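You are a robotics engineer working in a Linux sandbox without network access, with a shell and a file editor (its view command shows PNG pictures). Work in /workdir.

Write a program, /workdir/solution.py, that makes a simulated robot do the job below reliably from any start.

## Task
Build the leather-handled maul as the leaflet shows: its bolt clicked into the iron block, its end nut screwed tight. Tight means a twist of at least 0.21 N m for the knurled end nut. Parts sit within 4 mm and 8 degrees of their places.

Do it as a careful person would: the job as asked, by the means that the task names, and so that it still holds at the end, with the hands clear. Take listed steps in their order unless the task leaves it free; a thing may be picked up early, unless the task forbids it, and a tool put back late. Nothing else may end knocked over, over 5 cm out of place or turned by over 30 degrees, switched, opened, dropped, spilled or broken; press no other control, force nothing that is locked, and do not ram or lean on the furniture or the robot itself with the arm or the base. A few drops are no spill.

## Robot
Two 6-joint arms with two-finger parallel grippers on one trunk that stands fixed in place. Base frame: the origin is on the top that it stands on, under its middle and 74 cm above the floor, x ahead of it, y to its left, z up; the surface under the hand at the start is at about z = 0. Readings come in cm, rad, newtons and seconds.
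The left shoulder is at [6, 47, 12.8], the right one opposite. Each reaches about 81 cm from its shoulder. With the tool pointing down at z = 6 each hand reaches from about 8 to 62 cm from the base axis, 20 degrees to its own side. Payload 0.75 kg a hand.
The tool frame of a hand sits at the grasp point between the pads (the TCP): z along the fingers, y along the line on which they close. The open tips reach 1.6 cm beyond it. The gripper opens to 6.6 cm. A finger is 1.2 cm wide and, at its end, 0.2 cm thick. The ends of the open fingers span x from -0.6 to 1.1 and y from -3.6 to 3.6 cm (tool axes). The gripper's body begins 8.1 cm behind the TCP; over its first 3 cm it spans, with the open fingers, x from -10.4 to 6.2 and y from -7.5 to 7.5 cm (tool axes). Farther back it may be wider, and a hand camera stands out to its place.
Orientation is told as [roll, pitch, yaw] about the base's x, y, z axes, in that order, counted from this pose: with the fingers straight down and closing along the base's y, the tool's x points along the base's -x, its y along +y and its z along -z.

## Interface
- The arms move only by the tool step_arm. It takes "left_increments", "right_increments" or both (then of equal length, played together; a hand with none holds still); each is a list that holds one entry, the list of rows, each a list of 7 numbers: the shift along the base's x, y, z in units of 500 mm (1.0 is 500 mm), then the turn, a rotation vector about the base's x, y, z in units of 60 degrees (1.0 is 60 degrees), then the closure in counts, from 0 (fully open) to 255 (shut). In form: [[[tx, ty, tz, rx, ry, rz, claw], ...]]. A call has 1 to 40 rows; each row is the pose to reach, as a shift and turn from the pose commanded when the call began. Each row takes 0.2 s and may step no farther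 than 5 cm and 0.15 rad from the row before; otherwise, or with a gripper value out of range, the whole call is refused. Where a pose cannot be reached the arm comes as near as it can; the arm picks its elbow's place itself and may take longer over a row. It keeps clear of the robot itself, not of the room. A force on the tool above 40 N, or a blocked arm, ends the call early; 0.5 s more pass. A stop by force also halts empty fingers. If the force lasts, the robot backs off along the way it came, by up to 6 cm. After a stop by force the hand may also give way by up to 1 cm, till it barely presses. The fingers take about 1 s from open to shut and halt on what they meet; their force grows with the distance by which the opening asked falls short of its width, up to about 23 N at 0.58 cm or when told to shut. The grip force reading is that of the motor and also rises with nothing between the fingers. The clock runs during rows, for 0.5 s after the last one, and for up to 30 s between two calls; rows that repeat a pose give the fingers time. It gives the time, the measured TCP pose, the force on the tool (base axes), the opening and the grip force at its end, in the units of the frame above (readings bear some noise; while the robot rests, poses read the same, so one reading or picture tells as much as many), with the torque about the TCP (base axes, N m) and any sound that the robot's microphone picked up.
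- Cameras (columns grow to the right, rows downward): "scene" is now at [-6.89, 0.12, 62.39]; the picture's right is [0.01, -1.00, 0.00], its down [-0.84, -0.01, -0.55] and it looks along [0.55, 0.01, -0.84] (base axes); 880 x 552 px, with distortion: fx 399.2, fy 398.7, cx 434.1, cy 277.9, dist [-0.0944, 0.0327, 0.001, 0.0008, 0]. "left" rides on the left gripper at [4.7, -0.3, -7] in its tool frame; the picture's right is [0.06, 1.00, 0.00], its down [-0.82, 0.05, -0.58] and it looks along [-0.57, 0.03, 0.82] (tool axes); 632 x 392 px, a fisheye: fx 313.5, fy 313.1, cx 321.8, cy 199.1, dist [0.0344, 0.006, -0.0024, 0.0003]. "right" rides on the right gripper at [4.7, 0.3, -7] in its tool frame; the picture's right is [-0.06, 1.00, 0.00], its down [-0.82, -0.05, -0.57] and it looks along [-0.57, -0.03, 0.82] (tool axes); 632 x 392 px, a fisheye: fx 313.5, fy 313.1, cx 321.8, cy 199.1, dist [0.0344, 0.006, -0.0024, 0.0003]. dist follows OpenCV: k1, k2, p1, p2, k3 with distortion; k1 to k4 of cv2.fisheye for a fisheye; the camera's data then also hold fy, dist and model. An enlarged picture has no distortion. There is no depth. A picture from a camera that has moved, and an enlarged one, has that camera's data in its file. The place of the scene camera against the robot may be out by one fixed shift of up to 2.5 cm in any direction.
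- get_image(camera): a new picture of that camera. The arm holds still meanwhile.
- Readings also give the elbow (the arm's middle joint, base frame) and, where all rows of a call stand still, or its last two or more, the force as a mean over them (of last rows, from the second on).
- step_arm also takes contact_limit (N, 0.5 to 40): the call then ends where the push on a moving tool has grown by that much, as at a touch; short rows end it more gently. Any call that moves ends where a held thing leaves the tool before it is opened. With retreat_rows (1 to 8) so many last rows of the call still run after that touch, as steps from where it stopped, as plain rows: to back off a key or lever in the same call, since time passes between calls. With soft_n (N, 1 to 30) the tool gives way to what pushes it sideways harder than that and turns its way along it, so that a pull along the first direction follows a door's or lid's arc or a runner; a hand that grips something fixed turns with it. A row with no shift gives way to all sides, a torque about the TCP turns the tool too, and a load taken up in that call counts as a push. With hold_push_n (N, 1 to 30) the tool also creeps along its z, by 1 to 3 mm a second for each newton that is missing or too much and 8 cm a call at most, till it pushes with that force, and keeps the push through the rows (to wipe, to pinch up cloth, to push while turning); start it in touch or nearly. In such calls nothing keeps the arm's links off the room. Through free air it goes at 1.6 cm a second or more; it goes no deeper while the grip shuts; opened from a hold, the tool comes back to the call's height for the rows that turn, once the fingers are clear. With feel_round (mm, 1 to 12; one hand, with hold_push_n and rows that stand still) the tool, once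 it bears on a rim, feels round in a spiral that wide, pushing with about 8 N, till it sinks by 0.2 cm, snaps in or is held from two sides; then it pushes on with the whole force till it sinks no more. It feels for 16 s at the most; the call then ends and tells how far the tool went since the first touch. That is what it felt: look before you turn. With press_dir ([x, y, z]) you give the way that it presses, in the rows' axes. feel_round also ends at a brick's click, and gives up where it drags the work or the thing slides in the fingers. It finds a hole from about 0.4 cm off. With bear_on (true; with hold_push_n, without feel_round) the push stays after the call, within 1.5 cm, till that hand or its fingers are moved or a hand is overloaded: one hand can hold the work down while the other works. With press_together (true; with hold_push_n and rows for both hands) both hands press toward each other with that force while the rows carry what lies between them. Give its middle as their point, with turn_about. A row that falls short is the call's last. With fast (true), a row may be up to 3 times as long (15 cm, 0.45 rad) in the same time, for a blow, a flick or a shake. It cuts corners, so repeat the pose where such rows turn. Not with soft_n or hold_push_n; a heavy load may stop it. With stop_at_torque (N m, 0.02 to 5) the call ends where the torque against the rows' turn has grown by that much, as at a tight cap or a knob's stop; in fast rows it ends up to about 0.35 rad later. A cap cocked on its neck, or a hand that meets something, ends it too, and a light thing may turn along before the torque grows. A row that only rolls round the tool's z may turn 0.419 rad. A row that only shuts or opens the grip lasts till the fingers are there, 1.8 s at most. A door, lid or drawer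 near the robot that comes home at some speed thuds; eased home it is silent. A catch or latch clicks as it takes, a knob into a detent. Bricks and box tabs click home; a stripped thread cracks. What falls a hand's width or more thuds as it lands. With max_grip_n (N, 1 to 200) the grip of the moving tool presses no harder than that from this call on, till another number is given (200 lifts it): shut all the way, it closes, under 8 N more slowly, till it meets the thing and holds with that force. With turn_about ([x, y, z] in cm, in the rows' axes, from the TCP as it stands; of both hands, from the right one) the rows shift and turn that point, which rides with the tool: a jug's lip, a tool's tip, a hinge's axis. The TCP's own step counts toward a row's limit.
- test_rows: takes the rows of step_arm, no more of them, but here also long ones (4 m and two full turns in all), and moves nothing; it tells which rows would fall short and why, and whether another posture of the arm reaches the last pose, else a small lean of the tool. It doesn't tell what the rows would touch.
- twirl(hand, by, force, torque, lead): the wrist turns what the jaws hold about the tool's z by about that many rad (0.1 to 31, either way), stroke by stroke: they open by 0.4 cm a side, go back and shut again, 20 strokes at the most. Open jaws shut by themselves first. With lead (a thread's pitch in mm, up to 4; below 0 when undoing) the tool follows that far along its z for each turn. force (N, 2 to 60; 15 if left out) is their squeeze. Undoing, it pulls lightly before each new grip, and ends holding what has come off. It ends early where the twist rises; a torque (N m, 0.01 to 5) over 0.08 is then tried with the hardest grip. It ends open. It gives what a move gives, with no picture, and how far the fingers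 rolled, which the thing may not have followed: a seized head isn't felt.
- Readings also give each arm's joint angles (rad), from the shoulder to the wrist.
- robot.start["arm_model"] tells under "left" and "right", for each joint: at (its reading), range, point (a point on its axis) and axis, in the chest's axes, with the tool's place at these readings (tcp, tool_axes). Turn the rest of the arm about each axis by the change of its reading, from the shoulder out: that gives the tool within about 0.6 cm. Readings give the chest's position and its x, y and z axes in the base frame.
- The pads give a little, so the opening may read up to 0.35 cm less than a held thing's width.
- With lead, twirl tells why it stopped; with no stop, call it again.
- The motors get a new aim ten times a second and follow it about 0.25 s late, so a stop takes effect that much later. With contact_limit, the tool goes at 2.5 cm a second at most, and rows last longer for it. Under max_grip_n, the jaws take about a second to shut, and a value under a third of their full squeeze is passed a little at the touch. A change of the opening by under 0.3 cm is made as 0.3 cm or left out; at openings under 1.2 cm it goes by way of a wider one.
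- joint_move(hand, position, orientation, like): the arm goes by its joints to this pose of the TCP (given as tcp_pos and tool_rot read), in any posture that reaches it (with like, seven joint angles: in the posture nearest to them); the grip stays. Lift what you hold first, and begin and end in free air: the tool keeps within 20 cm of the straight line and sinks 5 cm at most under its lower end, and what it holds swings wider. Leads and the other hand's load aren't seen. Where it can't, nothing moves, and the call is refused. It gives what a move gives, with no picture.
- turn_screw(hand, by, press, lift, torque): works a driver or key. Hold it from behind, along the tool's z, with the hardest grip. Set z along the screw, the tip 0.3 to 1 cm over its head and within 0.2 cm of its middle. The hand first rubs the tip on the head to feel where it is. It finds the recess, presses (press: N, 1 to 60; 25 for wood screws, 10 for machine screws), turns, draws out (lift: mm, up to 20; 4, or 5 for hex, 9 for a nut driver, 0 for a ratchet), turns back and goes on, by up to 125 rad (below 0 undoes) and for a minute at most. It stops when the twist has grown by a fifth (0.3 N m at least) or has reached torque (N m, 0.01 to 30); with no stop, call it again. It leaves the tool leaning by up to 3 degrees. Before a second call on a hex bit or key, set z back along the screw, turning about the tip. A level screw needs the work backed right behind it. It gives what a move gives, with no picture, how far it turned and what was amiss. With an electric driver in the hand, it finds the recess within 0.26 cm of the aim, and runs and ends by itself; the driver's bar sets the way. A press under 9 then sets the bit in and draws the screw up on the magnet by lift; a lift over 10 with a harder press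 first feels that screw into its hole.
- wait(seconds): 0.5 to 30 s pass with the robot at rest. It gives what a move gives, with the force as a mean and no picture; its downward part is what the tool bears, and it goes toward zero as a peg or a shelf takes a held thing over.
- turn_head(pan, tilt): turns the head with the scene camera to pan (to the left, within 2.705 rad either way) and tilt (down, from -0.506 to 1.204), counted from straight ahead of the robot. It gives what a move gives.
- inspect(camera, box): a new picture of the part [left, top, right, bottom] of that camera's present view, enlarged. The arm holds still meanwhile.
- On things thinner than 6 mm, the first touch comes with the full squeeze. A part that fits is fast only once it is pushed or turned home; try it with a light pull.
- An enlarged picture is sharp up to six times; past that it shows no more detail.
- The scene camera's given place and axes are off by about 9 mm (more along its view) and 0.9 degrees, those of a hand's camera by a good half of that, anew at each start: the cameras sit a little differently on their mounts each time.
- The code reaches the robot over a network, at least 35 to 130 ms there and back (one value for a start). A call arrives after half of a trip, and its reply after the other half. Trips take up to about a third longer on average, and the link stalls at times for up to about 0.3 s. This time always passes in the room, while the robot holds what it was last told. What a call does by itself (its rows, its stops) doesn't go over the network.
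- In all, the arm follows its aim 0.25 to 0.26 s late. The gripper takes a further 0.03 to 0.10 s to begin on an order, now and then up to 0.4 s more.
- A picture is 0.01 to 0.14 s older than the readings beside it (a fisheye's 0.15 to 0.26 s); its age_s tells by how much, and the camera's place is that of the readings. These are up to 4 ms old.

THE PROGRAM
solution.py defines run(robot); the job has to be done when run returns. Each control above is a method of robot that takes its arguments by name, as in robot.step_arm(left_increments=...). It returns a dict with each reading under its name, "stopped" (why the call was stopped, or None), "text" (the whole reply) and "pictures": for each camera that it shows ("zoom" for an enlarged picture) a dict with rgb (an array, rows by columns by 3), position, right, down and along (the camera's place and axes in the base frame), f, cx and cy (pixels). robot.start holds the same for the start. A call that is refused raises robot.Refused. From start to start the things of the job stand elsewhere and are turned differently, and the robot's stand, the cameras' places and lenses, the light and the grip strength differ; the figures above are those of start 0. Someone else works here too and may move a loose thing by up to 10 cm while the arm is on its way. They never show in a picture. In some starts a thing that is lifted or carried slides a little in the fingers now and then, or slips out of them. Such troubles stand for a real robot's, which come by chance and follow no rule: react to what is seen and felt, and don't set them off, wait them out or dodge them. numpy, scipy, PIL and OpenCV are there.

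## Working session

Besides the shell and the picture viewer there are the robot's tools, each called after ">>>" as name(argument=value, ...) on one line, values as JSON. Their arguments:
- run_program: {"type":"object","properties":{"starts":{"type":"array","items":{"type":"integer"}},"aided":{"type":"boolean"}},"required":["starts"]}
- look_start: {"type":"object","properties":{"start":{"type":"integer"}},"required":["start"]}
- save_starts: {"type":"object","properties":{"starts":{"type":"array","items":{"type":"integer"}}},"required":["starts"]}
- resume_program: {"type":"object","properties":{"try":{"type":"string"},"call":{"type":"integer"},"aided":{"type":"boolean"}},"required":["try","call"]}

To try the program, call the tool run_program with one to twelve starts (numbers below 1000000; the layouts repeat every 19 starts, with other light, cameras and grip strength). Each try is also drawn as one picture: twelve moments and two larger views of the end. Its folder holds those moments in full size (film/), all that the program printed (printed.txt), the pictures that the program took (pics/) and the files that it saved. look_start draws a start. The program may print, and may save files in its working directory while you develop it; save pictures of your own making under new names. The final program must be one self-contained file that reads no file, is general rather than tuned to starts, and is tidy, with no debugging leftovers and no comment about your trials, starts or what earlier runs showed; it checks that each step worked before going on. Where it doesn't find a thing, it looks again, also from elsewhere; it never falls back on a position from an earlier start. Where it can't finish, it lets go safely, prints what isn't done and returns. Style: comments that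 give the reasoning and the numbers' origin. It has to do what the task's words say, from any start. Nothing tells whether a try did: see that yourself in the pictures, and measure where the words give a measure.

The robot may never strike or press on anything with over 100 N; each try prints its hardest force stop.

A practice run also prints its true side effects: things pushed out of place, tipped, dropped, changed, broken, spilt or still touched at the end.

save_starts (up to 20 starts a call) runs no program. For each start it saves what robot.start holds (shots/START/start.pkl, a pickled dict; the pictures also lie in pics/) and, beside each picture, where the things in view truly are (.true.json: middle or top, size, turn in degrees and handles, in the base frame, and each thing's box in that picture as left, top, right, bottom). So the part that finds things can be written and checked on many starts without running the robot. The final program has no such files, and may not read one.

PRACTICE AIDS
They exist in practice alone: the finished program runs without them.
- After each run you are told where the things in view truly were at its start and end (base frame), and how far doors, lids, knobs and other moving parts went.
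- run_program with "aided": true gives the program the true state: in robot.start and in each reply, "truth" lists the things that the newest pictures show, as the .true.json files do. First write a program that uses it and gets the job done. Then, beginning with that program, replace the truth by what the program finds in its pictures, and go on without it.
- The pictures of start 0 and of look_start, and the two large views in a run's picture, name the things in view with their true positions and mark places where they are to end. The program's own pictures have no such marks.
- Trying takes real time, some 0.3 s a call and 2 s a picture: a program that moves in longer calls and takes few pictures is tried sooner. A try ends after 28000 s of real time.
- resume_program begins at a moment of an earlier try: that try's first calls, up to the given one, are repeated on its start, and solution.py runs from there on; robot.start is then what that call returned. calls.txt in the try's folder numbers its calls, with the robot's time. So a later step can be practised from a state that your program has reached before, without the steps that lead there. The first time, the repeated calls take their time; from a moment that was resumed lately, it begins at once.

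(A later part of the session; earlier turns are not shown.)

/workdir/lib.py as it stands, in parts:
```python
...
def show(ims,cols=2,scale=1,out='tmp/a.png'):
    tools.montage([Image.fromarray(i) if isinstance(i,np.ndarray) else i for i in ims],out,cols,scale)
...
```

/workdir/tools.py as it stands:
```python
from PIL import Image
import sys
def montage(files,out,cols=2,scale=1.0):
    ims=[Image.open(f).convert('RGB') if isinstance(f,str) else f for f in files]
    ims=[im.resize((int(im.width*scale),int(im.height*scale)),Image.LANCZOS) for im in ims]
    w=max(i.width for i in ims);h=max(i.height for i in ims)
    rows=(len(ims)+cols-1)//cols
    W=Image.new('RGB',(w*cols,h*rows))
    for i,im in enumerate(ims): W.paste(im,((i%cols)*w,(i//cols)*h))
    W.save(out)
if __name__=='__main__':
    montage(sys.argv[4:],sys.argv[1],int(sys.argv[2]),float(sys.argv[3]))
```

>>> run_program(starts=[103,104,105,106,107,108,109,110,111,112,113,114])

```text
start 103: the program ran to its end; ended at 968 s after 531 calls; force stops 0; side effects: none; picture: runs/041_start103/film.png
truly, at the start (base frame, cm): iron block middle [28.2, 0.8, 1.8], turned 102.0 degrees; nylon maul head middle [25.1, 16.0, 3.2], turned -90.0 degrees; brass end plate middle [15.8, 30.5, 0.9], turned -90.0 degrees; brass end plate middle [15.8, 22.5, 0.9], turned -90.0 degrees; silver ferrule middle [15.8, 15.0, 1.2], turned -90.0 degrees; steel core weight middle [25.3, 23.0, 3.1], turned -90.0 degrees; tan leather grip ring middle [24.8, -16.5, 1.2], turned -90.0 degrees; black leather grip ring middle [16.3, -16.5, 1.2], turned -90.0 degrees; black leather grip ring middle [24.8, -30.5, 1.2], turned -90.0 degrees; red leather grip ring middle [24.8, -23.5, 1.2], turned -90.0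 degrees; tan leather grip ring middle [16.3, -23.5, 1.2], turned -90.0 degrees; brass pommel middle [-0.3, -29.8, 0.7], turned -127.0 degrees; long hex bolt middle [25.3, 30.5, 10.6], turned -90.0 degrees; knurled end nut middle [20.8, -37.0, 1.4], turned -90.0 degrees; leaflet middle [50.0, -14.1, 13.3], turned -91.0 degrees; head parts tray middle [20.3, 23.0, 0.9], turned -90.0 degrees
truly, at the end (base frame, cm): iron block middle [28.2, 0.8, 1.8], turned 101.0 degrees; nylon maul head middle [28.2, 0.7, 7.3], turned -103.0 degrees; brass end plate middle [28.2, 0.9, 10.5], turned -177.0 degrees; brass end plate middle [28.2, 0.8, 4.1], turned -134.0 degrees; silver ferrule middle [28.2, 0.8, 11.7], turned -88.0 degrees; steel core weight middle [28.2, 0.8, 7.2], turned -51.0 degrees; tan leather grip ring middle [28.3, 0.9, 19.7], turned -89.0 degrees; black leather grip ring middle [28.2, 0.9, 18.1], turned -106.0 degrees; black leather grip ring middle [28.2, 0.8, 14.9], turned 11.0 degrees; red leather grip ring middle [28.3, 0.8, 16.5], turned -81.0 degrees; tan leather grip ring middle [28.3, 0.9, 13.3], turned -77.0 degrees; brass pommel middle [28.2, 0.8, 21.1], turned -100.0 degrees; long hex bolt middle [28.2, 0.8, 12.4], turned -139.0 degrees; knurled end nut middle [28.2, 0.8, 22.7], turned -143.0 degrees; grip parts tray middle [20.3, -26.5, 0.7], turned -90.0 degrees; head parts tray middle [20.3, 23.0, 0.9], turned -90.0 degrees
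Trouble: the end plate slipped out of the fingers.
The maul is built, and its nut has taken 0.37 N m.

start 104: the program ran to its end; ended at 1014 s after 552 calls; force stops 0; side effects: none; picture: runs/041_start104/film.png
truly, at the start (base frame, cm): iron block middle [33.2, 7.1, 1.8], turned -2.0 degrees; nylon maul head middle [30.8, 21.0, 3.2], turned -90.0 degrees; brass end plate middle [21.4, 35.5, 0.9], turned -90.0 degrees; brass end plate middle [21.5, 27.5, 0.9], turned -90.0 degrees; silver ferrule middle [21.5, 20.0, 1.2], turned -90.0 degrees; steel core weight middle [31.0, 28.0, 3.1], turned -90.0 degrees; tan leather grip ring middle [31.5, -12.7, 1.2], turned -95.0 degrees; black leather grip ring middle [23.0, -12.1, 1.2], turned -95.0 degrees; black leather grip ring middle [30.4, -26.7, 1.2], turned -95.0 degrees; red leather grip ring middle [30.9, -19.7, 1.2], turned -95.0 degrees; tan leather grip ring middle [22.4, -19.0, 1.2], turned -95.0 degrees; brass pommel middle [21.8, -26.5, 1.1], turned -95.0 degrees; long hex bolt middle [30.9, 35.5, 10.6], turned -90.0 degrees; knurled end nut middle [25.9, -32.9, 1.4], turned -95.0 degrees; leaflet middle [52.3, 2.8, 13.3], turned -93.0 degrees; grip parts tray middle [26.2, -22.3, 0.7], turned -95.0 degrees
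truly, at the end (base frame, cm): iron block middle [33.2, 7.1, 1.8], turned -3.0 degrees; nylon maul head middle [33.2, 7.1, 7.3], turned -108.0 degrees; brass end plate middle [33.1, 7.1, 10.5], turned 161.0 degrees; brass end plate middle [33.2, 7.1, 4.1], turned 169.0 degrees; silver ferrule middle [33.2, 7.1, 11.7], turned -102.0 degrees; steel core weight middle [33.2, 7.1, 7.2], turned -57.0 degrees; tan leather grip ring middle [33.2, 7.2, 19.7], turned -98.0 degrees; black leather grip ring middle [33.2, 7.2, 18.1], turned -110.0 degrees; black leather grip ring middle [33.2, 7.2, 14.9], turned -149.0 degrees; red leather grip ring middle [33.2, 7.2, 16.5], turned -88.0 degrees; tan leather grip ring middle [33.2, 7.1, 13.3], turned -68.0 degrees; brass pommel middle [33.2, 7.2, 21.1], turned -92.0 degrees; long hex bolt middle [33.2, 7.1, 12.4], turned -63.0 degrees; knurled end nut middle [33.2, 7.1, 22.7], turned -109.0 degrees; head parts tray middle [26.0, 27.9, 0.9], turned -90.0 degrees; grip parts tray middle [26.2, -22.4, 0.7], turned -94.0 degrees
The maul is built, and its nut has taken 0.29 N m.

start 105: the program ran to its end; ended at 975 s after 538 calls; force stops 0; side effects: none; picture: runs/041_start105/film.png
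truly, at the start (base frame, cm): iron block middle [36.0, 1.4, 1.8], turned -89.0 degrees; nylon maul head middle [40.4, 16.1, 3.2], turned -90.0 degrees; brass end plate middle [31.2, 30.6, 0.9], turned -90.0 degrees; brass end plate middle [31.1, 22.6, 0.9], turned -90.0 degrees; silver ferrule middle [31.1, 15.1, 1.2], turned -90.0 degrees; steel core weight middle [40.6, 23.1, 3.1], turned -90.0 degrees; tan leather grip ring middle [39.7, -17.4, 1.2], turned -94.0 degrees; black leather grip ring middle [31.2, -16.8, 1.2], turned -94.0 degrees; black leather grip ring middle [38.7, -31.4, 1.2], turned -94.0 degrees; red leather grip ring middle [39.2, -24.4, 1.2], turned -94.0 degrees; tan leather grip ring middle [30.7, -23.8, 1.2], turned -94.0 degrees; brass pommel middle [30.2, -31.3, 1.1], turned -94.0 degrees; long hex bolt middle [40.7, 30.6, 10.6], turned -90.0 degrees; knurled end nut middle [34.3, -37.6, 1.4], turned -94.0 degrees; head parts tray middle [35.6, 23.1, 0.9], turned -90.0 degrees; grip parts tray middle [34.5, -27.1, 0.7], turned -94.0 degrees
truly, at the end (base frame, cm): iron block middle [36.0, 1.4, 1.8], turned -90.0 degrees; nylon maul head middle [36.0, 1.5, 7.3], turned -52.0 degrees; brass end plate middle [36.0, 1.4, 4.1], turned -56.0 degrees; brass end plate middle [36.0, 1.3, 10.5], turned -45.0 degrees; silver ferrule middle [36.0, 1.3, 11.7], turned -115.0 degrees; steel core weight middle [36.0, 1.4, 7.2], turned -59.0 degrees; tan leather grip ring middle [36.0, 1.4, 13.3], turned -52.0 degrees; black leather grip ring middle [36.0, 1.3, 18.1], turned -82.0 degrees; black leather grip ring middle [36.0, 1.3, 14.9], turned -156.0 degrees; red leather grip ring middle [36.0, 1.4, 16.5], turned -156.0 degrees; tan leather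 grip ring middle [36.0, 1.4, 19.7], turned -89.0 degrees; brass pommel middle [36.1, 1.3, 21.1], turned -97.0 degrees; knurled end nut middle [36.0, 1.4, 22.7], turned -68.0 degrees; grip parts tray middle [34.5, -27.0, 0.7], turned -94.0 degrees; head parts tray middle [35.7, 23.1, 0.9], turned -90.0 degrees
The maul is built, and its nut has taken 0.29 N m.

start 106: the program ran to its end; ended at 1279 s after 620 calls; force stops 0; side effects: none; picture: runs/041_start106/film.png
truly, at the start (base frame, cm): iron block middle [33.3, -6.0, 1.8], turned 142.0 degrees; nylon maul head middle [35.1, 11.0, 3.2], turned -90.0 degrees; brass end plate middle [25.8, 25.5, 0.9], turned -90.0 degrees; brass end plate middle [25.8, 17.5, 0.9], turned -90.0 degrees; silver ferrule middle [25.8, 10.0, 1.2], turned -90.0 degrees; steel core weight middle [35.3, 18.0, 3.1], turned -90.0 degrees; tan leather grip ring middle [34.8, -21.5, 1.2], turned -90.0 degrees; black leather grip ring middle [26.3, -21.5, 1.2], turned -90.0 degrees; black leather grip ring middle [34.8, -35.5, 1.2], turned -90.0 degrees; red leather grip ring middle [34.8, -28.5, 1.2], turned -90.0 degrees; tan leather grip ring middle [26.3, -28.5, 1.2], turned -90.0 degrees; brass pommel middle [12.6, -34.1, 0.7], turned 35.0 degrees; long hex bolt middle [35.3, 25.5, 10.6], turned -90.0 degrees; knurled end nut middle [30.8, -42.0, 1.4], turned -90.0 degrees; head parts tray middle [30.3, 18.0, 0.9], turned -90.0 degrees; leaflet middle [56.8, -1.3, 13.3], turned -94.0 degrees
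truly, at the end (base frame, cm): iron block middle [33.3, -6.2, 1.8], turned 140.0 degrees; nylon maul head middle [33.2, -6.1, 7.3], turned -164.0 degrees; brass end plate middle [33.3, -6.1, 4.1], turned -55.0 degrees; brass end plate middle [33.3, -6.2, 10.5], turned -45.0 degrees; silver ferrule middle [33.3, -6.2, 11.7], turned -108.0 degrees; steel core weight middle [33.3, -6.1, 7.2], turned -56.0 degrees; tan leather grip ring middle [33.3, -6.2, 13.3], turned -51.0 degrees; black leather grip ring middle [33.4, -6.2, 18.1], turned -81.0 degrees; black leather grip ring middle [33.3, -6.1, 14.9], turned -61.0 degrees; red leather grip ring middle [33.3, -6.1, 16.5], turned -60.0 degrees; tan leather grip ring middle [33.3, -6.2, 19.7], turned -69.0 degrees; brass pommel middle [33.3, -6.1, 21.1], turned 179.0 degrees; long hex bolt middle [33.3, -6.2, 12.4], turned -100.0 degrees; knurled end nut middle [33.3, -6.2, 22.7], turned -73.0 degrees; grip parts tray middle [30.2, -31.6, 0.7], turned -90.0 degrees; head parts tray middle [30.4, 18.0, 0.9], turned -90.0 degrees
Trouble: the nylon head slipped out of the fingers.
Trouble: the end plate slipped out of the fingers.
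Trouble: no pommel can be reached.
The maul is built, and its nut has taken 0.38 N m.

start 107: the program ran to its end; ended at 872 s after 483 calls; force stops 0; side effects: none; picture: runs/041_start107/film.png
truly, at the start (base frame, cm): iron block middle [26.7, -7.2, 1.8], turned -81.0 degrees; nylon maul head middle [30.1, 11.0, 3.2], turned -90.0 degrees; brass end plate middle [20.8, 25.5, 0.9], turned -90.0 degrees; brass end plate middle [20.8, 17.5, 0.9], turned -90.0 degrees; silver ferrule middle [20.8, 10.0, 1.2], turned -90.0 degrees; steel core weight middle [30.3, 18.0, 3.1], turned -90.0 degrees; tan leather grip ring middle [30.4, -22.9, 1.2], turned -95.0 degrees; black leather grip ring middle [21.9, -22.1, 1.2], turned -95.0 degrees; black leather grip ring middle [29.1, -36.8, 1.2], turned -95.0 degrees; red leather grip ring middle [29.8, -29.9, 1.2], turned -95.0 degrees; tan leather grip ring middle [21.3, -29.1, 1.2], turned -95.0 degrees; brass pommel middle [20.6, -36.6, 1.1], turned -95.0 degrees; long hex bolt middle [30.3, 25.5, 10.6], turned -90.0 degrees; knurled end nut middle [24.5, -42.9, 1.4], turned -95.0 degrees; leaflet middle [50.3, -14.2, 13.3], turned -91.0 degrees; grip parts tray middle [25.0, -32.4, 0.7], turned -95.0 degrees
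truly, at the end (base frame, cm): iron block middle [26.7, -7.2, 1.8], turned -82.0 degrees; nylon maul head middle [26.7, -7.2, 7.3], turned -107.0 degrees; brass end plate middle [26.7, -7.1, 10.5], turned -123.0 degrees; brass end plate middle [26.7, -7.2, 4.1], turned -28.0 degrees; silver ferrule middle [26.7, -7.2, 11.7], turned -105.0 degrees; steel core weight middle [26.7, -7.2, 7.2], turned -57.0 degrees; tan leather grip ring middle [26.7, -7.2, 13.3], turned -47.0 degrees; black leather grip ring middle [26.7, -7.2, 18.1], turned -69.0 degrees; black leather grip ring middle [26.7, -7.2, 14.9], turned -150.0 degrees; red leather grip ring middle [26.8, -7.1, 16.5], turned -142.0 degrees; tan leather grip ring middle [26.8, -7.1, 19.7], turned -46.0 degrees; brass pommel middle [26.8, -7.1, 21.1], turned 12.0 degrees; long hex bolt middle [26.7, -7.2, 12.4], turned -82.0 degrees; knurled end nut middle [26.7, -7.2, 22.7], turned -131.0 degrees; grip parts tray middle [25.0, -32.5, 0.7], turned -95.0 degrees; head parts tray middle [25.3, 18.0, 0.9], turned -90.0 degrees
The maul is built, and its nut has taken 0.41 N m.

start 108: the program ran to its end; ended at 888 s after 503 calls; force stops 0; side effects: none; picture: runs/041_start108/film.png
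truly, at the start (base frame, cm): iron block middle [27.9, -6.2, 1.8], turned -65.0 degrees; nylon maul head middle [30.1, 11.0, 3.2], turned -90.0 degrees; brass end plate middle [20.8, 25.5, 0.9], turned -90.0 degrees; brass end plate middle [20.8, 17.5, 0.9], turned -90.0 degrees; silver ferrule middle [20.8, 10.0, 1.2], turned -90.0 degrees; steel core weight middle [30.3, 18.0, 3.1], turned -90.0 degrees; tan leather grip ring middle [29.8, -21.5, 1.2], turned -90.0 degrees; black leather grip ring middle [21.3, -21.5, 1.2], turned -90.0 degrees; black leather grip ring middle [29.8, -35.5, 1.2], turned -90.0 degrees; red leather grip ring middle [29.8, -28.5, 1.2], turned -90.0 degrees; tan leather grip ring middle [21.3, -28.5, 1.2], turned -90.0 degrees; brass pommel middle [21.3, -36.0, 1.1], turned -90.0 degrees; long hex bolt middle [30.3, 25.5, 10.6], turned -90.0 degrees; knurled end nut middle [25.8, -42.0, 1.4], turned -90.0 degrees; leaflet middle [52.1, -9.7, 13.3], turned -96.0 degrees; head parts tray middle [25.3, 18.0, 0.9], turned -90.0 degrees
truly, at the end (base frame, cm): iron block middle [27.8, -6.2, 1.8], turned -65.0 degrees; nylon maul head middle [27.9, -6.1, 7.3], turned -118.0 degrees; brass end plate middle [27.8, -6.2, 4.1], turned -33.0 degrees; brass end plate middle [27.8, -6.2, 10.5], turned -106.0 degrees; silver ferrule middle [27.8, -6.3, 11.7], turned -113.0 degrees; steel core weight middle [27.9, -6.2, 7.2], turned -59.0 degrees; tan leather grip ring middle [27.9, -6.3, 13.3], turned -55.0 degrees; black leather grip ring middle [27.9, -6.2, 18.1], turned -75.0 degrees; black leather grip ring middle [27.8, -6.3, 14.9], turned -142.0 degrees; red leather grip ring middle [27.8, -6.2, 16.5], turned -143.0 degrees; tan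 leather grip ring middle [27.8, -6.3, 19.7], turned -57.0 degrees; brass pommel middle [27.8, -6.3, 21.1], turned 132.0 degrees; long hex bolt middle [27.8, -6.2, 12.4], turned -126.0 degrees; knurled end nut middle [27.8, -6.2, 22.7], turned -125.0 degrees; grip parts tray middle [25.3, -31.5, 0.7], turned -90.0 degrees; head parts tray middle [25.3, 18.0, 0.9], turned -90.0 degrees
The maul is built, and its nut has taken 0.38 N m.

start 109: the program ran to its end; ended at 972 s after 576 calls; force stops 0; side effects: none; picture: runs/041_start109/film.png
truly, at the start (base frame, cm): iron block middle [32.3, -5.0, 1.8], turned 160.0 degrees; nylon maul head middle [30.9, 10.3, 3.2], turned -90.0 degrees; brass end plate middle [21.5, 24.8, 0.9], turned -90.0 degrees; brass end plate middle [21.5, 16.8, 0.9], turned -90.0 degrees; silver ferrule middle [21.6, 9.3, 1.2], turned -90.0 degrees; steel core weight middle [31.0, 17.3, 3.1], turned -90.0 degrees; tan leather grip ring middle [29.2, -22.2, 1.2], turned -91.0 degrees; black leather grip ring middle [20.7, -22.1, 1.2], turned -91.0 degrees; black leather grip ring middle [28.9, -36.2, 1.2], turned -91.0 degrees; red leather grip ring middle [29.1, -29.2, 1.2], turned -91.0 degrees; tan leather grip ring middle [20.6, -29.1, 1.2], turned -91.0 degrees; brass pommel middle [20.4, -36.6, 1.1], turned -91.0 degrees; long hex bolt middle [31.0, 24.8, 10.6], turned -90.0 degrees; knurled end nut middle [24.8, -42.6, 1.4], turned -91.0 degrees; leaflet middle [53.0, -12.0, 13.3], turned -89.0 degrees; head parts tray middle [26.0, 17.3, 0.9], turned -90.0 degrees
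truly, at the end (base frame, cm): iron block middle [32.3, -5.0, 1.8], turned 158.0 degrees; nylon maul head middle [32.3, -4.9, 7.3], turned -102.0 degrees; brass end plate middle [32.3, -5.0, 4.1], turned -102.0 degrees; brass end plate middle [32.3, -5.0, 10.5], turned -101.0 degrees; silver ferrule middle [32.3, -5.0, 11.7], turned -100.0 degrees; steel core weight middle [32.3, -5.0, 7.2], turned -50.0 degrees; tan leather grip ring middle [32.4, -5.0, 19.7], turned -95.0 degrees; black leather grip ring middle [32.4, -5.0, 18.1], turned -107.0 degrees; black leather grip ring middle [32.3, -5.0, 14.9], turned -155.0 degrees; red leather grip ring middle [32.3, -4.9, 16.5], turned -88.0 degrees; tan leather grip ring middle [32.4, -5.0, 13.3], turned -4.0 degrees; brass pommel middle [32.4, -4.9, 21.1], turned 0.0 degrees; long hex bolt middle [32.3, -5.0, 12.4], turned -83.0 degrees; knurled end nut middle [32.3, -5.0, 22.7], turned -119.0 degrees; grip parts tray middle [24.5, -32.1, 0.7], turned -91.0 degrees; head parts tray middle [26.1, 17.3, 0.9], turned -90.0 degrees
Trouble: the fingers missed the nut.
The maul is built, and its nut has taken 0.47 N m.

start 110: the program ran to its end; ended at 954 s after 526 calls; force stops 0; side effects: none; picture: runs/041_start110/film.png
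truly, at the start (base frame, cm): iron block middle [26.6, -5.8, 1.8], turned -85.0 degrees; nylon maul head middle [30.1, 11.0, 3.2], turned -90.0 degrees; brass end plate middle [20.8, 25.5, 0.9], turned -90.0 degrees; brass end plate middle [20.8, 17.5, 0.9], turned -90.0 degrees; silver ferrule middle [20.8, 10.0, 1.2], turned -90.0 degrees; steel core weight middle [30.3, 18.0, 3.1], turned -90.0 degrees; tan leather grip ring middle [30.3, -21.3, 1.2], turned -91.0 degrees; black leather grip ring middle [21.8, -21.2, 1.2], turned -91.0 degrees; black leather grip ring middle [30.0, -35.3, 1.2], turned -91.0 degrees; red leather grip ring middle [30.2, -28.3, 1.2], turned -91.0 degrees; tan leather grip ring middle [21.7, -28.2, 1.2], turned -91.0 degrees; brass pommel middle [21.5, -35.7, 1.1], turned -91.0 degrees; long hex bolt middle [30.3, 25.5, 10.6], turned -90.0 degrees; knurled end nut middle [25.9, -41.7, 1.4], turned -91.0 degrees; leaflet middle [49.2, 6.2, 13.3], turned -85.0 degrees; head parts tray middle [25.3, 18.0, 0.9], turned -90.0 degrees
truly, at the end (base frame, cm): iron block middle [26.6, -5.8, 1.8], turned -85.0 degrees; nylon maul head middle [26.5, -6.0, 7.3], turned -113.0 degrees; brass end plate middle [26.5, -5.9, 4.1], turned -29.0 degrees; brass end plate middle [26.6, -5.8, 10.5], turned -104.0 degrees; silver ferrule middle [26.6, -5.9, 11.7], turned -111.0 degrees; steel core weight middle [26.6, -5.9, 7.2], turned -61.0 degrees; tan leather grip ring middle [26.6, -5.8, 13.3], turned -44.0 degrees; black leather grip ring middle [26.6, -5.8, 18.1], turned -74.0 degrees; black leather grip ring middle [26.6, -5.8, 14.9], turned 3.0 degrees; red leather grip ring middle [26.6, -5.8, 16.5], turned -141.0 degrees; tan leather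 grip ring middle [26.6, -5.8, 19.7], turned -68.0 degrees; brass pommel middle [26.6, -5.8, 21.1], turned -15.0 degrees; long hex bolt middle [26.6, -5.8, 12.4], turned -85.0 degrees; knurled end nut middle [26.6, -5.8, 22.7], turned -115.0 degrees; grip parts tray middle [25.6, -31.2, 0.7], turned -91.0 degrees; head parts tray middle [25.3, 18.0, 0.9], turned -90.0 degrees
The maul is built, and its nut has taken 0.42 N m.

start 111: the program ran to its end; ended at 888 s after 482 calls; force stops 0; side effects: none; picture: runs/041_start111/film.png
truly, at the start (base frame, cm): iron block middle [31.8, -3.4, 1.8], turned -86.0 degrees; nylon maul head middle [35.1, 16.0, 3.2], turned -90.0 degrees; brass end plate middle [25.8, 30.5, 0.9], turned -90.0 degrees; brass end plate middle [25.8, 22.5, 0.9], turned -90.0 degrees; silver ferrule middle [25.8, 15.0, 1.2], turned -90.0 degrees; steel core weight middle [35.3, 23.0, 3.1], turned -90.0 degrees; tan leather grip ring middle [35.5, -18.0, 1.2], turned -92.0 degrees; black leather grip ring middle [27.0, -17.8, 1.2], turned -92.0 degrees; black leather grip ring middle [35.1, -32.0, 1.2], turned -92.0 degrees; red leather grip ring middle [35.3, -25.0, 1.2], turned -92.0 degrees; tan leather grip ring middle [26.8, -24.8, 1.2], turned -92.0 degrees; brass pommel middle [15.6, -34.0, 0.7], turned -72.0 degrees; long hex bolt middle [35.3, 30.5, 10.6], turned -90.0 degrees; knurled end nut middle [30.9, -38.4, 1.4], turned -92.0 degrees; head parts tray middle [30.3, 23.0, 0.9], turned -90.0 degrees; leaflet middle [58.0, -12.4, 13.3], turned -88.0 degrees
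truly, at the end (base frame, cm): iron block middle [31.8, -3.4, 1.8], turned -86.0 degrees; nylon maul head middle [31.9, -3.5, 7.3], turned -108.0 degrees; brass end plate middle [31.9, -3.4, 4.1], turned -30.0 degrees; brass end plate middle [31.9, -3.4, 10.5], turned -45.0 degrees; silver ferrule middle [31.9, -3.4, 11.7], turned -109.0 degrees; steel core weight middle [31.9, -3.4, 7.2], turned -61.0 degrees; tan leather grip ring middle [31.9, -3.3, 19.7], turned -80.0 degrees; black leather grip ring middle [31.9, -3.4, 18.1], turned -90.0 degrees; black leather grip ring middle [31.9, -3.3, 14.9], turned -142.0 degrees; red leather grip ring middle [31.9, -3.3, 16.5], turned -70.0 degrees; tan leather grip ring middle [31.8, -3.4, 13.3], turned -80.0 degrees; brass pommel middle [31.9, -3.4, 21.1], turned 31.0 degrees; long hex bolt middle [31.8, -3.4, 12.4], turned -26.0 degrees; knurled end nut middle [31.8, -3.4, 22.7], turned -74.0 degrees; grip parts tray middle [30.7, -27.9, 0.7], turned -92.0 degrees; head parts tray middle [30.3, 23.0, 0.9], turned -90.0 degrees
The maul is built, and its nut has taken 0.36 N m.

start 112: the program ran to its end; ended at 1420 s after 509 calls; force stops 0; side effects: none; picture: runs/041_start112/film.png
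truly, at the start (base frame, cm): iron block middle [25.1, 0.1, 1.8], turned -144.0 degrees; nylon maul head middle [25.1, 16.0, 3.2], turned -90.0 degrees; brass end plate middle [15.8, 30.5, 0.9], turned -90.0 degrees; brass end plate middle [15.8, 22.5, 0.9], turned -90.0 degrees; silver ferrule middle [15.8, 15.0, 1.2], turned -90.0 degrees; steel core weight middle [25.3, 23.0, 3.1], turned -90.0 degrees; tan leather grip ring middle [25.6, -17.3, 1.2], turned -94.0 degrees; black leather grip ring middle [17.1, -16.7, 1.2], turned -94.0 degrees; black leather grip ring middle [24.6, -31.3, 1.2], turned -94.0 degrees; red leather grip ring middle [25.1, -24.3, 1.2], turned -94.0 degrees; tan leather grip ring middle [16.6, -23.7, 1.2], turned -94.0 degrees; brass pommel middle [1.5, -32.6, 0.7], turned 25.0 degrees; long hex bolt middle [25.3, 30.5, 10.6], turned -90.0 degrees; knurled end nut middle [20.2, -37.5, 1.4], turned -94.0 degrees; leaflet middle [45.5, 6.3, 13.3], turned -89.0 degrees; head parts tray middle [20.3, 23.0, 0.9], turned -90.0 degrees
truly, at the end (base frame, cm): iron block middle [25.1, 0.1, 1.8], turned -144.0 degrees; nylon maul head middle [25.1, 0.2, 7.3], turned -101.0 degrees; brass end plate middle [25.1, 0.1, 4.1], turned -172.0 degrees; brass end plate middle [29.0, -2.9, 2.7], turned -117.0 degrees; silver ferrule middle [15.8, 15.0, 1.2], turned -90.0 degrees; steel core weight middle [25.1, 0.2, 7.2], turned -51.0 degrees; tan leather grip ring middle [25.6, -17.3, 1.2], turned -94.0 degrees; black leather grip ring middle [17.1, -16.7, 1.2], turned -94.0 degrees; black leather grip ring middle [24.6, -31.3, 1.2], turned -94.0 degrees; red leather grip ring middle [25.1, -24.3, 1.2], turned -94.0 degrees; tan leather grip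 ring middle [16.6, -23.7, 1.2], turned -94.0 degrees; brass pommel middle [1.5, -32.6, 0.7], turned 25.0 degrees; long hex bolt middle [25.1, 0.1, 12.4], turned -144.0 degrees; knurled end nut middle [20.2, -37.5, 1.4], turned -94.0 degrees; grip parts tray middle [20.4, -27.0, 0.7], turned -94.0 degrees; head parts tray middle [20.3, 23.0, 0.9], turned -90.0 degrees
Trouble: the end plate is not in its place.
Trouble: no end plate can be reached.
Trouble: the end plate is not where it was.
Trouble: the end plate is not where it was.
Trouble: the end plate is not where it was.
Trouble: the end plate is not where it was.
Trouble: the end plate is not where it was.
Trouble: the end plate is not where it was.
Trouble: the end plate is not where it was.
Not done. Still to be fitted: end plate, ferrule, tan ring, black ring, red ring, black ring, tan ring, pommel, end nut.

start 113: the program ran to its end; ended at 887 s after 515 calls; force stops 0; side effects: none; picture: runs/041_start113/film.png
truly, at the start (base frame, cm): iron block middle [28.3, -0.1, 1.8], turned 100.0 degrees; nylon maul head middle [30.1, 16.0, 3.2], turned -90.0 degrees; brass end plate middle [20.8, 30.5, 0.9], turned -90.0 degrees; brass end plate middle [20.8, 22.5, 0.9], turned -90.0 degrees; silver ferrule middle [20.8, 15.0, 1.2], turned -90.0 degrees; steel core weight middle [30.3, 23.0, 3.1], turned -90.0 degrees; tan leather grip ring middle [29.8, -16.5, 1.2], turned -90.0 degrees; black leather grip ring middle [21.3, -16.5, 1.2], turned -90.0 degrees; black leather grip ring middle [29.8, -30.5, 1.2], turned -90.0 degrees; red leather grip ring middle [29.8, -23.5, 1.2], turned -90.0 degrees; tan leather grip ring middle [21.3, -23.5, 1.2], turned -90.0 degrees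; brass pommel middle [9.9, -27.9, 0.7], turned 48.0 degrees; long hex bolt middle [30.3, 30.5, 10.6], turned -90.0 degrees; knurled end nut middle [25.8, -37.0, 1.4], turned -90.0 degrees; head parts tray middle [25.3, 23.0, 0.9], turned -90.0 degrees; leaflet middle [55.1, -12.1, 13.3], turned -90.0 degrees
truly, at the end (base frame, cm): iron block middle [28.3, -0.1, 1.8], turned 99.0 degrees; nylon maul head middle [28.3, -0.1, 7.3], turned -106.0 degrees; brass end plate middle [28.3, -0.1, 10.6], turned -167.0 degrees; brass end plate middle [28.3, -0.1, 4.1], turned -23.0 degrees; silver ferrule middle [28.3, -0.1, 11.7], turned -100.0 degrees; steel core weight middle [28.3, -0.1, 7.2], turned -54.0 degrees; tan leather grip ring middle [28.3, -0.1, 19.7], turned -82.0 degrees; black leather grip ring middle [28.2, 0.0, 14.9], turned -87.0 degrees; black leather grip ring middle [28.3, 0.0, 18.1], turned -145.0 degrees; red leather grip ring middle [28.3, -0.1, 16.5], turned -74.0 degrees; tan leather grip ring middle [28.2, -0.1, 13.3], turned -86.0 degrees; brass pommel middle [28.3, -0.1, 21.1], turned 97.0 degrees; long hex bolt middle [28.3, -0.1, 12.4], turned -20.0 degrees; knurled end nut middle [28.3, -0.1, 22.7], turned -108.0 degrees; grip parts tray middle [25.3, -26.4, 0.7], turned -90.0 degrees; head parts tray middle [25.3, 23.0, 0.9], turned -90.0 degrees
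The maul is built, and its nut has taken 0.33 N m.

start 114: the program ran to its end; ended at 959 s after 565 calls; force stops 0; side effects: none; picture: runs/041_start114/film.png
truly, at the start (base frame, cm): iron block middle [37.7, -1.3, 1.8], turned 153.0 degrees; nylon maul head middle [35.6, 14.7, 3.2], turned -91.0 degrees; brass end plate middle [26.5, 29.3, 0.9], turned -91.0 degrees; brass end plate middle [26.4, 21.3, 0.9], turned -91.0 degrees; silver ferrule middle [26.3, 13.8, 1.2], turned -91.0 degrees; steel core weight middle [35.9, 21.7, 3.1], turned -91.0 degrees; tan leather grip ring middle [34.8, -16.5, 1.2], turned -90.0 degrees; black leather grip ring middle [26.3, -16.5, 1.2], turned -90.0 degrees; black leather grip ring middle [34.8, -30.5, 1.2], turned -90.0 degrees; red leather grip ring middle [34.8, -23.5, 1.2], turned -90.0 degrees; tan leather grip ring middle [26.3, -23.5, 1.2], turned -90.0 degrees; brass pommel middle [26.3, -31.0, 1.1], turned -90.0 degrees; long hex bolt middle [36.0, 29.2, 10.6], turned -91.0 degrees; knurled end nut middle [30.8, -37.0, 1.4], turned -90.0 degrees; head parts tray middle [30.9, 21.8, 0.9], turned -91.0 degrees; grip parts tray middle [30.3, -26.5, 0.7], turned -90.0 degrees
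truly, at the end (base frame, cm): iron block middle [37.7, -1.2, 1.8], turned 153.0 degrees; nylon maul head middle [37.6, -1.2, 7.3], turned -157.0 degrees; brass end plate middle [37.7, -1.2, 4.1], turned -41.0 degrees; brass end plate middle [37.8, -1.2, 10.5], turned -40.0 degrees; silver ferrule middle [37.8, -1.3, 11.7], turned -110.0 degrees; steel core weight middle [37.7, -1.2, 7.2], turned -49.0 degrees; tan leather grip ring middle [37.8, -1.3, 19.7], turned -99.0 degrees; black leather grip ring middle [37.8, -1.3, 18.1], turned -107.0 degrees; black leather grip ring middle [37.8, -1.2, 14.9], turned -157.0 degrees; red leather grip ring middle [37.8, -1.2, 16.5], turned -157.0 degrees; tan leather grip ring middle [37.7, -1.2, 13.3], turned -83.0 degrees; brass pommel middle [37.7, -1.2, 21.1], turned -75.0 degrees; long hex bolt middle [37.7, -1.2, 12.4], turned -88.0 degrees; knurled end nut middle [37.7, -1.2, 22.7], turned -76.0 degrees; grip parts tray middle [30.3, -26.5, 0.7], turned -90.0 degrees; head parts tray middle [30.9, 21.8, 0.9], turned -91.0 degrees
The maul is built, and its nut has taken 0.28 N m.
```

View /workdir/runs/041_start112/film.png

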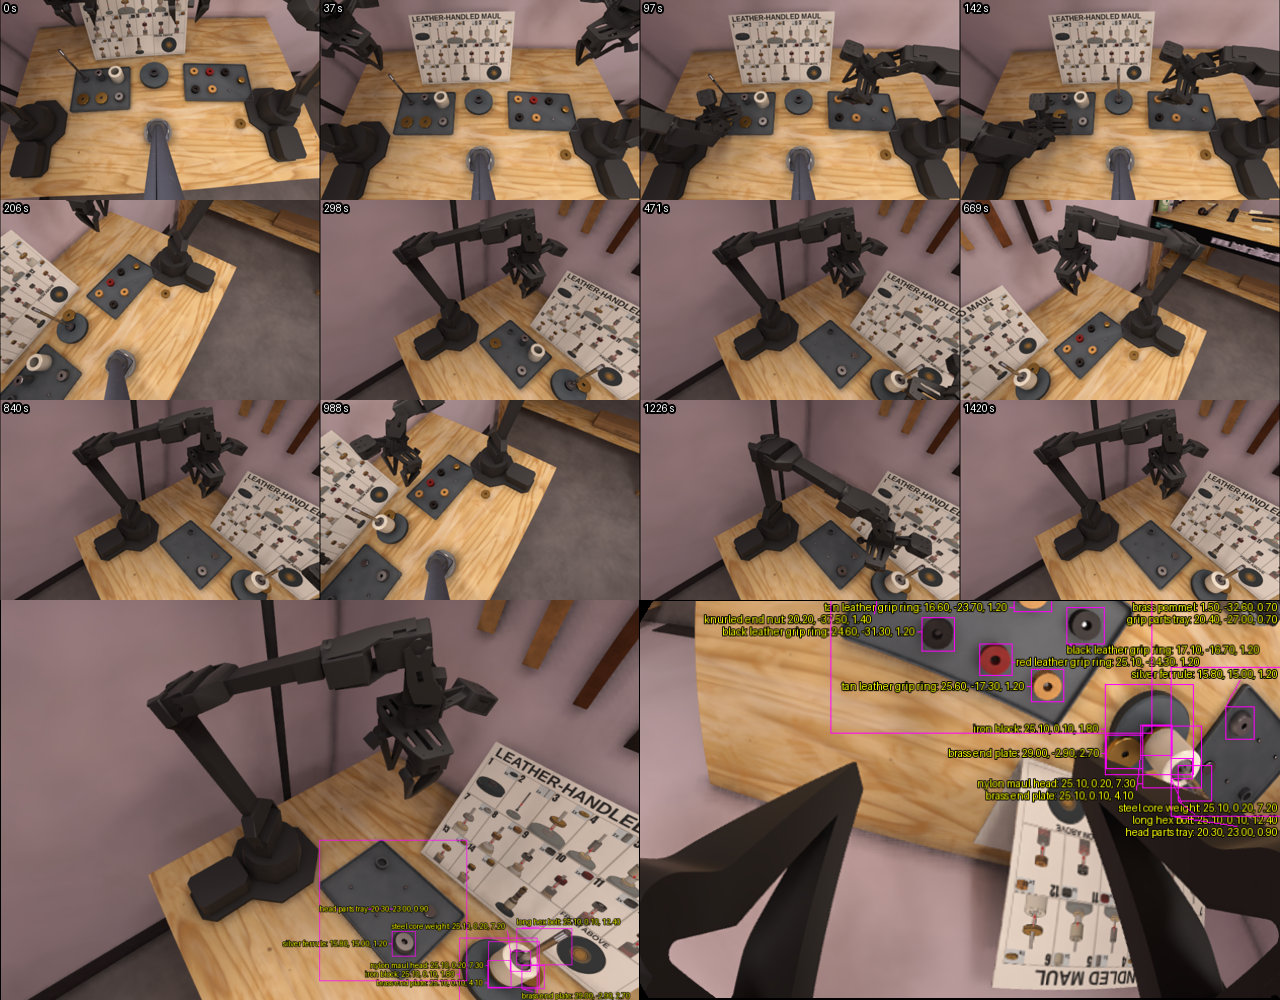

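```bash
cd /workdir; cat tmp/v.py; awk '{printf "%s:%s:%s  ", $1,$2,substr($4,1,4)} NR%12==0{print ""}' runs/041_start112/calls.txt | sed -n 11,30p; ls runs/041_start112/pics | grep png | sed -n 85,190p | tr '\n' ' '
```

```text
import sys; sys.path.insert(0,'/workdir')
from lib import *
R=Run(sys.argv[1]); show([R.overlay(int(c),prior=True) for c in sys.argv[2].split(',')],int(sys.argv[3]) if len(sys.argv)>3 else 2,float(sys.argv[4]) if len(sys.argv)>4 else 0.6)
121:177.2:step  122:181.8:step  123:185.0:step  124:186.1:turn  125:186.2:insp  126:192.3:turn  127:192.3:insp  128:199.2:turn  129:199.3:insp  130:206.4:turn  131:206.5:insp  132:211.7:turn  
133:211.8:insp  134:218.3:turn  135:218.4:insp  136:224.4:turn  137:224.5:insp  138:231.1:turn  139:231.2:insp  140:237.3:turn  141:237.4:insp  142:243.2:turn  143:243.3:insp  144:252.6:step  
145:252.6:insp  146:257.1:step  147:257.2:insp  148:261.6:step  149:264.8:step  150:264.9:insp  151:268.4:step  152:268.5:insp  153:277.0:step  154:277.1:insp  155:285.2:step  156:288.4:step  
157:297.9:step  158:301.2:step  159:311.4:step  160:316.0:step  161:316.0:insp  162:327.8:step  163:327.9:insp  164:336.2:step  165:339.4:step  166:349.3:step  167:349.4:insp  168:351.2:step  
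169:351.3:insp  170:353.4:step  171:355.1:step  172:358.1:step  173:364.8:step  174:364.8:insp  175:365.3:insp  176:365.9:insp  177:368.2:step  178:368.3:insp  179:368.5:insp  180:369.9:step  
181:369.9:insp  182:370.2:insp  183:371.6:step  184:371.7:insp  185:371.9:insp  186:374.7:step  187:374.8:insp  188:375.1:insp  189:379.7:step  190:380.9:step  191:382.9:step  192:382.9:insp  
193:391.2:step  194:391.3:insp  195:393.2:step  196:393.3:insp  197:395.4:step  198:396.8:step  199:399.8:step  200:399.8:insp  201:406.7:step  202:406.8:insp  203:407.1:insp  204:407.6:insp  
205:409.8:step  206:409.9:insp  207:410.1:insp  208:411.4:step  209:411.5:insp  210:411.8:insp  211:414.3:step  212:414.4:insp  213:414.7:insp  214:420.6:step  215:421.8:step  216:423.6:step  
217:423.7:insp  218:427.2:step  219:427.3:insp  220:429.1:step  221:429.2:insp  222:431.3:step  223:433.2:step  224:436.2:step  225:436.3:insp  226:440.8:step  227:440.9:insp  228:441.3:insp  
229:442.0:insp  230:444.2:step  231:444.3:insp  232:444.6:insp  233:447.1:step  234:447.2:insp  235:447.6:insp  236:450.7:step  237:450.8:insp  238:451.5:insp  239:452.9:step  240:453.0:insp  
241:453.3:insp  242:456.0:step  243:456.1:insp  244:456.5:insp  245:458.9:step  246:460.1:step  247:462.1:step  248:462.2:insp  249:467.1:step  250:470.6:step  251:470.7:insp  252:479.4:step  
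253:479.5:insp  254:487.7:step  255:490.9:step  256:499.6:step  257:502.8:step  258:512.4:step  259:514.1:turn  260:514.2:insp  261:521.2:turn  262:521.3:insp  263:528.4:turn  264:528.5:insp  
265:536.8:turn  266:536.8:insp  267:543.5:step  268:543.6:insp  269:548.1:step  270:548.2:insp  271:554.8:step  272:554.8:insp  273:564.5:step  274:564.6:insp  275:572.3:step  276:572.4:insp  
277:578.9:step  278:579.0:insp  279:586.1:step  280:589.3:step  281:595.0:step  282:595.1:insp  283:596.3:step  284:598.1:step  285:600.9:step  286:604.1:step  287:605.9:turn  288:605.9:insp  
289:613.0:turn  290:613.0:insp  291:619.9:turn  292:620.0:insp  293:629.0:turn  294:629.1:insp  295:635.6:turn  296:635.7:insp  297:644.8:turn  298:644.9:insp  299:653.1:turn  300:653.2:insp  
301:660.2:turn  302:660.3:insp  303:668.8:turn  304:668.9:insp  305:676.5:turn  306:676.6:insp  307:686.9:step  308:687.0:insp  309:691.5:step  310:691.5:insp  311:698.3:step  312:698.4:insp  
313:708.9:step  314:709.0:insp  315:717.3:step  316:717.4:insp  317:726.2:step  318:726.3:insp  319:735.4:step  320:738.4:step  321:745.5:step  322:745.6:insp  323:746.9:step  324:748.7:step  
325:751.7:step  326:754.7:step  327:756.4:turn  328:756.5:insp  329:764.1:turn  330:764.2:insp  331:772.8:turn  332:772.9:insp  333:783.6:turn  334:783.7:insp  335:789.9:turn  336:790.0:insp  
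337:800.0:turn  338:800.0:insp  339:808.0:turn  340:808.1:insp  341:814.8:turn  342:814.8:insp  343:822.3:turn  344:822.4:insp  345:829.2:turn  346:829.3:insp  347:839.9:step  348:839.9:insp  
349:844.5:step  350:844.6:insp  351:849.3:step  352:852.3:step  353:852.4:insp  354:860.8:step  355:860.9:insp  356:868.1:step  357:868.2:insp  358:876.0:step  359:879.0:step  360:885.0:step  
217_zoom.png 219_zoom.png 220_zoom.png 223_zoom.png 224_zoom.png 228_zoom.png 230_zoom.png 232_zoom.png 237_zoom.png 239_zoom.png 240_zoom.png 241_zoom.png 243_zoom.png 244_zoom.png 246_zoom.png 247_zoom.png 249_zoom.png 250_zoom.png 255_zoom.png 257_zoom.png 259_zoom.png 263_zoom.png 265_zoom.png 266_zoom.png 267_zoom.png 270_zoom.png 271_zoom.png 273_zoom.png 274_zoom.png 276_zoom.png 277_zoom.png 279_zoom.png 280_zoom.png 282_zoom.png 283_zoom.png 287_zoom.png 291_zoom.png 293_zoom.png 301_zoom.png 303_zoom.png 306_zoom.png 308_zoom.png 310_zoom.png 312_zoom.png 314_zoom.png 317_zoom.png 319_zoom.png 321_zoom.png 326_zoom.png 332_zoom.png 334_zoom.png 336_zoom.png 339_zoom.png 341_zoom.png 343_zoom.png 345_zoom.png 347_zoom.png 350_zoom.png 352_zoom.png 354_zoom.png 356_zoom.png 358_zoom.png 361_zoom.png 363_zoom.png 365_zoom.png 369_zoom.png 376_zoom.png 378_zoom.png 380_zoom.png 382_zoom.png 385_zoom.png 387_zoom.png 389_zoom.png 391_zoom.png 393_zoom.png 395_zoom.png 398_zoom.png 400_zoom.png 403_zoom.png 405_zoom.png 407_zoom.png 412_zoom.png 418_zoom.png 420_zoom.png 422_zoom.png 424_zoom.png 426_zoom.png 429_zoom.png 432_zoom.png 434_zoom.png 436_zoom.png 438_zoom.png 443_zoom.png 449_zoom.png 451_zoom.png 453_zoom.png 455_zoom.png 457_zoom.png 460_zoom.png 462_zoom.png 464_zoom.png 466_zoom.png 468_zoom.png 470_zoom.png 472_zoom.png 476_zoom.png 
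```

```bash
cd /workdir && awk '{printf "%s:%s:%s  ", $1,$2,substr($4,1,4)} NR%12==0{print ""}' runs/041_start112/calls.txt | sed -n 7,11p; python3 - <<'EOF'
import glob,json,os
fs=sorted(glob.glob('/workdir/runs/041_start112/pics/*.png'))
for i,f in enumerate(fs[25:70],25):
    j=json.load(open(f[:-4]+'.json'))
    print(i,os.path.basename(f),[round(v,1) for v in j['position']],round(j['f']),{k:j[k] for k in j if k in('time','age_s')})
EOF
cat lib.py | head -80
```

```text
73:119.7:insp  74:120.1:insp  75:121.6:step  76:122.8:step  77:124.0:step  78:125.2:step  79:126.8:step  80:128.3:step  81:133.6:step  82:133.7:insp  83:135.4:step  84:135.5:insp  
85:137.5:step  86:138.9:step  87:141.9:step  88:146.5:step  89:146.5:insp  90:146.9:insp  91:147.5:insp  92:149.7:step  93:149.8:insp  94:150.0:insp  95:151.3:step  96:151.4:insp  
97:151.6:insp  98:153.0:step  99:153.1:insp  100:153.3:insp  101:156.0:step  102:156.1:insp  103:156.3:insp  104:158.3:step  105:158.4:insp  106:159.0:insp  107:160.5:step  108:160.6:insp  
109:160.9:insp  110:162.2:step  111:162.2:insp  112:162.5:insp  113:164.8:step  114:164.9:insp  115:165.2:insp  116:171.1:step  117:172.3:step  118:174.3:step  119:174.4:insp  120:175.4:step  
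121:177.2:step  122:181.8:step  123:185.0:step  124:186.1:turn  125:186.2:insp  126:192.3:turn  127:192.3:insp  128:199.2:turn  129:199.3:insp  130:206.4:turn  131:206.5:insp  132:211.7:turn  
25 069_zoom.png [11.8, 25.8, 8.0] 696 {'age_s': 0.192}
26 071_zoom.png [13.7, 26.1, 6.2] 687 {'age_s': 0.193}
27 076_zoom.png [16.1, 27.0, 11.7] 487 {'age_s': 0.183}
28 077_zoom.png [16.1, 27.0, 11.7] 490 {'age_s': 0.2}
29 080_zoom.png [16.8, 5.1, 9.6] 812 {'age_s': 0.197}
30 081_zoom.png [15.7, -20.4, 23.5] 1721 {'age_s': 0.22}
31 083_zoom.png [16.8, 5.0, 8.2] 868 {'age_s': 0.212}
32 084_zoom.png [15.7, -20.4, 23.5] 1694 {'age_s': 0.219}
33 086_zoom.png [16.7, 4.9, 8.3] 867 {'age_s': 0.213}
34 087_zoom.png [15.7, -20.4, 23.5] 1708 {'age_s': 0.217}
35 090_zoom.png [16.7, 5.0, 6.9] 846 {'age_s': 0.187}
36 091_zoom.png [15.7, -20.4, 23.5] 1686 {'age_s': 0.224}
37 101_zoom.png [2.5, 21.8, 7.9] 693 {'age_s': 0.192}
38 103_zoom.png [4.4, 21.5, 5.8] 805 {'age_s': 0.209}
39 109_zoom.png [17.6, 4.9, 28.4] 524 {'age_s': 0.186}
40 110_zoom.png [17.6, 4.9, 28.4] 563 {'age_s': 0.209}
41 111_zoom.png [15.7, -20.4, 23.4] 1298 {'age_s': 0.231}
42 114_zoom.png [17.7, 4.9, 26.7] 610 {'age_s': 0.183}
43 115_zoom.png [15.7, -20.4, 23.4] 1538 {'age_s': 0.219}
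44 117_zoom.png [17.8, 4.8, 26.6] 634 {'age_s': 0.194}
45 118_zoom.png [15.7, -20.4, 23.4] 1551 {'age_s': 0.234}
46 120_zoom.png [17.7, 4.8, 26.7] 628 {'age_s': 0.209}
47 121_zoom.png [15.7, -20.4, 23.4] 1529 {'age_s': 0.235}
48 123_zoom.png [17.7, 4.6, 25.7] 681 {'age_s': 0.195}
49 124_zoom.png [15.7, -20.4, 23.4] 1558 {'age_s': 0.228}
50 127_zoom.png [17.8, 4.6, 26.9] 556 {'age_s': 0.201}
51 128_zoom.png [15.7, -20.4, 23.4] 1318 {'age_s': 0.206}
52 130_zoom.png [17.6, 4.5, 25.9] 592 {'age_s': 0.197}
53 131_zoom.png [15.7, -20.4, 23.4] 1543 {'age_s': 0.224}
54 133_zoom.png [17.7, 4.7, 26.2] 594 {'age_s': 0.212}
55 134_zoom.png [15.7, -20.4, 23.4] 1516 {'age_s': 0.228}
56 136_zoom.png [17.8, 4.7, 25.2] 722 {'age_s': 0.19}
57 137_zoom.png [15.7, -20.4, 23.4] 1570 {'age_s': 0.233}
58 142_zoom.png [15.7, -20.4, 23.4] 1715 {'age_s': 0.213}
59 149_zoom.png [-6.9, 0.1, 62.4] 1017 {'age_s': 0.027}
60 152_zoom.png [-8.1, -5.6, 63.0] 1017 {'age_s': 0.027}
61 154_zoom.png [-8.2, 5.8, 63.0] 1017 {'age_s': 0.044}
62 157_zoom.png [-11.9, -6.4, 61.1] 1017 {'age_s': 0.024}
63 159_zoom.png [-11.9, 6.6, 61.2] 1017 {'age_s': 0.033}
64 162_zoom.png [-8.7, 0.1, 60.9] 1017 {'age_s': 0.045}
65 164_zoom.png [-6.5, -4.4, 64.0] 1017 {'age_s': 0.045}
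66 167_zoom.png [-6.5, 4.5, 64.1] 1017 {'age_s': 0.033}
67 169_zoom.png [-9.6, -8.4, 64.2] 1017 {'age_s': 0.016}
68 172_zoom.png [-9.6, 8.5, 64.2] 1017 {'age_s': 0.04}
69 174_zoom.png [18.3, 14.6, 20.6] 641 {'age_s': 0.186}
import pickle,time,glob,json,sys
from PIL import Image
import tools
exec(compile(''.join(open(f).read() for f in sorted(glob.glob('/workdir/src/[1-8]*.py'))),'solution_src','exec'))
np.set_printoptions(precision=2,suppress=True,linewidth=200)
def draw(view,shape,pose,img=None,col=(0,255,0),solids=(),spacing=5):
    img=view.rgb.copy() if img is None else img
    for p in Outline(view,shape,pose,spacing,solids).pixels:
        x,y=int(round(p[0])),int(round(p[1])); img[y,x]=col; img[y,x+1]=col; img[y+1,x]=col
    return img
def show(ims,cols=2,scale=1,out='tmp/a.png'):
    tools.montage([Image.fromarray(i) if isinstance(i,np.ndarray) else i for i in ims],out,cols,scale)
def loadpic(f):
    j=json.load(open(f[:-4]+'.json')); j['rgb']=np.array(Image.open(f).convert('RGB')); return j
class Fake: pass
def unshape(o):
    if isinstance(o,(list,tuple)): return type(o)(unshape(x) for x in o)
    if isinstance(o,dict) and '__cls__' in o:
        x=object.__new__(globals()[o['__cls__']]); x.__dict__.update({k:unshape(v) for k,v in o.items() if k!='__cls__'}); return x
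    if isinstance(o,dict): return {k:unshape(v) for k,v in o.items()}
    return o
class Run:
    def __init__(s,name):
        s.dir=sorted(glob.glob(f'/workdir/runs/{name}*'))[0]; s.log=pickle.load(open(s.dir+'/log.pkl','rb'))
        calls=[e['call'] for e in s.log if e['name'] in('get_image','inspect')]
        files=sorted(glob.glob(s.dir+'/pics/*.png'),key=lambda f:int(f.split('/')[-1].split('_')[0]))
        s.files=dict(zip(calls,files[len(files)-len(calls):]))
    def finds(s,call): return [e for e in s.log if e['name']=='find' and e['call']==call]
    def view(s,call):
        f=s.finds(call); return View(loadpic(s.files[call]),f[0]['cam'] if f else None)
    def overlay(s,call,gamma=.75,prior=False):
        v=s.view(call); img=(255*(v.rgb/255.)**gamma).astype(np.uint8)
        for e,c in zip(s.finds(call),[(0,255,0),(0,255,255),(255,0,255),(255,255,0)]*5):
            shape,pose,a,k=unshape(e['args']); solids=k.get('solids',a[3] if len(a)>3 else ())
            if prior: draw(v,shape,pose,img,(255,0,0),solids,9)
            draw(v,shape,e['pose'],img,c,solids,7)
        return img
import io,base64,zlib
def load_job(f):
    class U(pickle.Unpickler):
        def persistent_load(s, i):
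            if i == 'robot': return None
            if i[:4] == 'cls:': return globals()[i[4:]]
            return next(v for v in globals().values() if isinstance(v, Kind) and v.name == i[5:])
    return U(io.BytesIO(zlib.decompress(base64.b64decode(open(f).read())))).load()
def note(*a): pass
def checkpoint(*a): pass
```

```bash
cd /workdir && P=runs/041_start112/pics; python3 - <<'EOF'
import sys; sys.path.insert(0,'/workdir')
from lib import *
P='runs/041_start112/pics/'
ims=[]
for n in (109,110,111,120,121,123,124,127,128,130,131,133,134,136,137,142):
    im=Image.open(P+'%03d_zoom.png'%n).convert('RGB').resize((320,320)); a=(255*(np.array(im)/255.)**.75).astype(np.uint8)
    cv2.putText(a,str(n),(4,20),0,.7,(255,255,0),2); ims.append(a)
show(ims,4,1)
EOF
```

```text
(no output)
```

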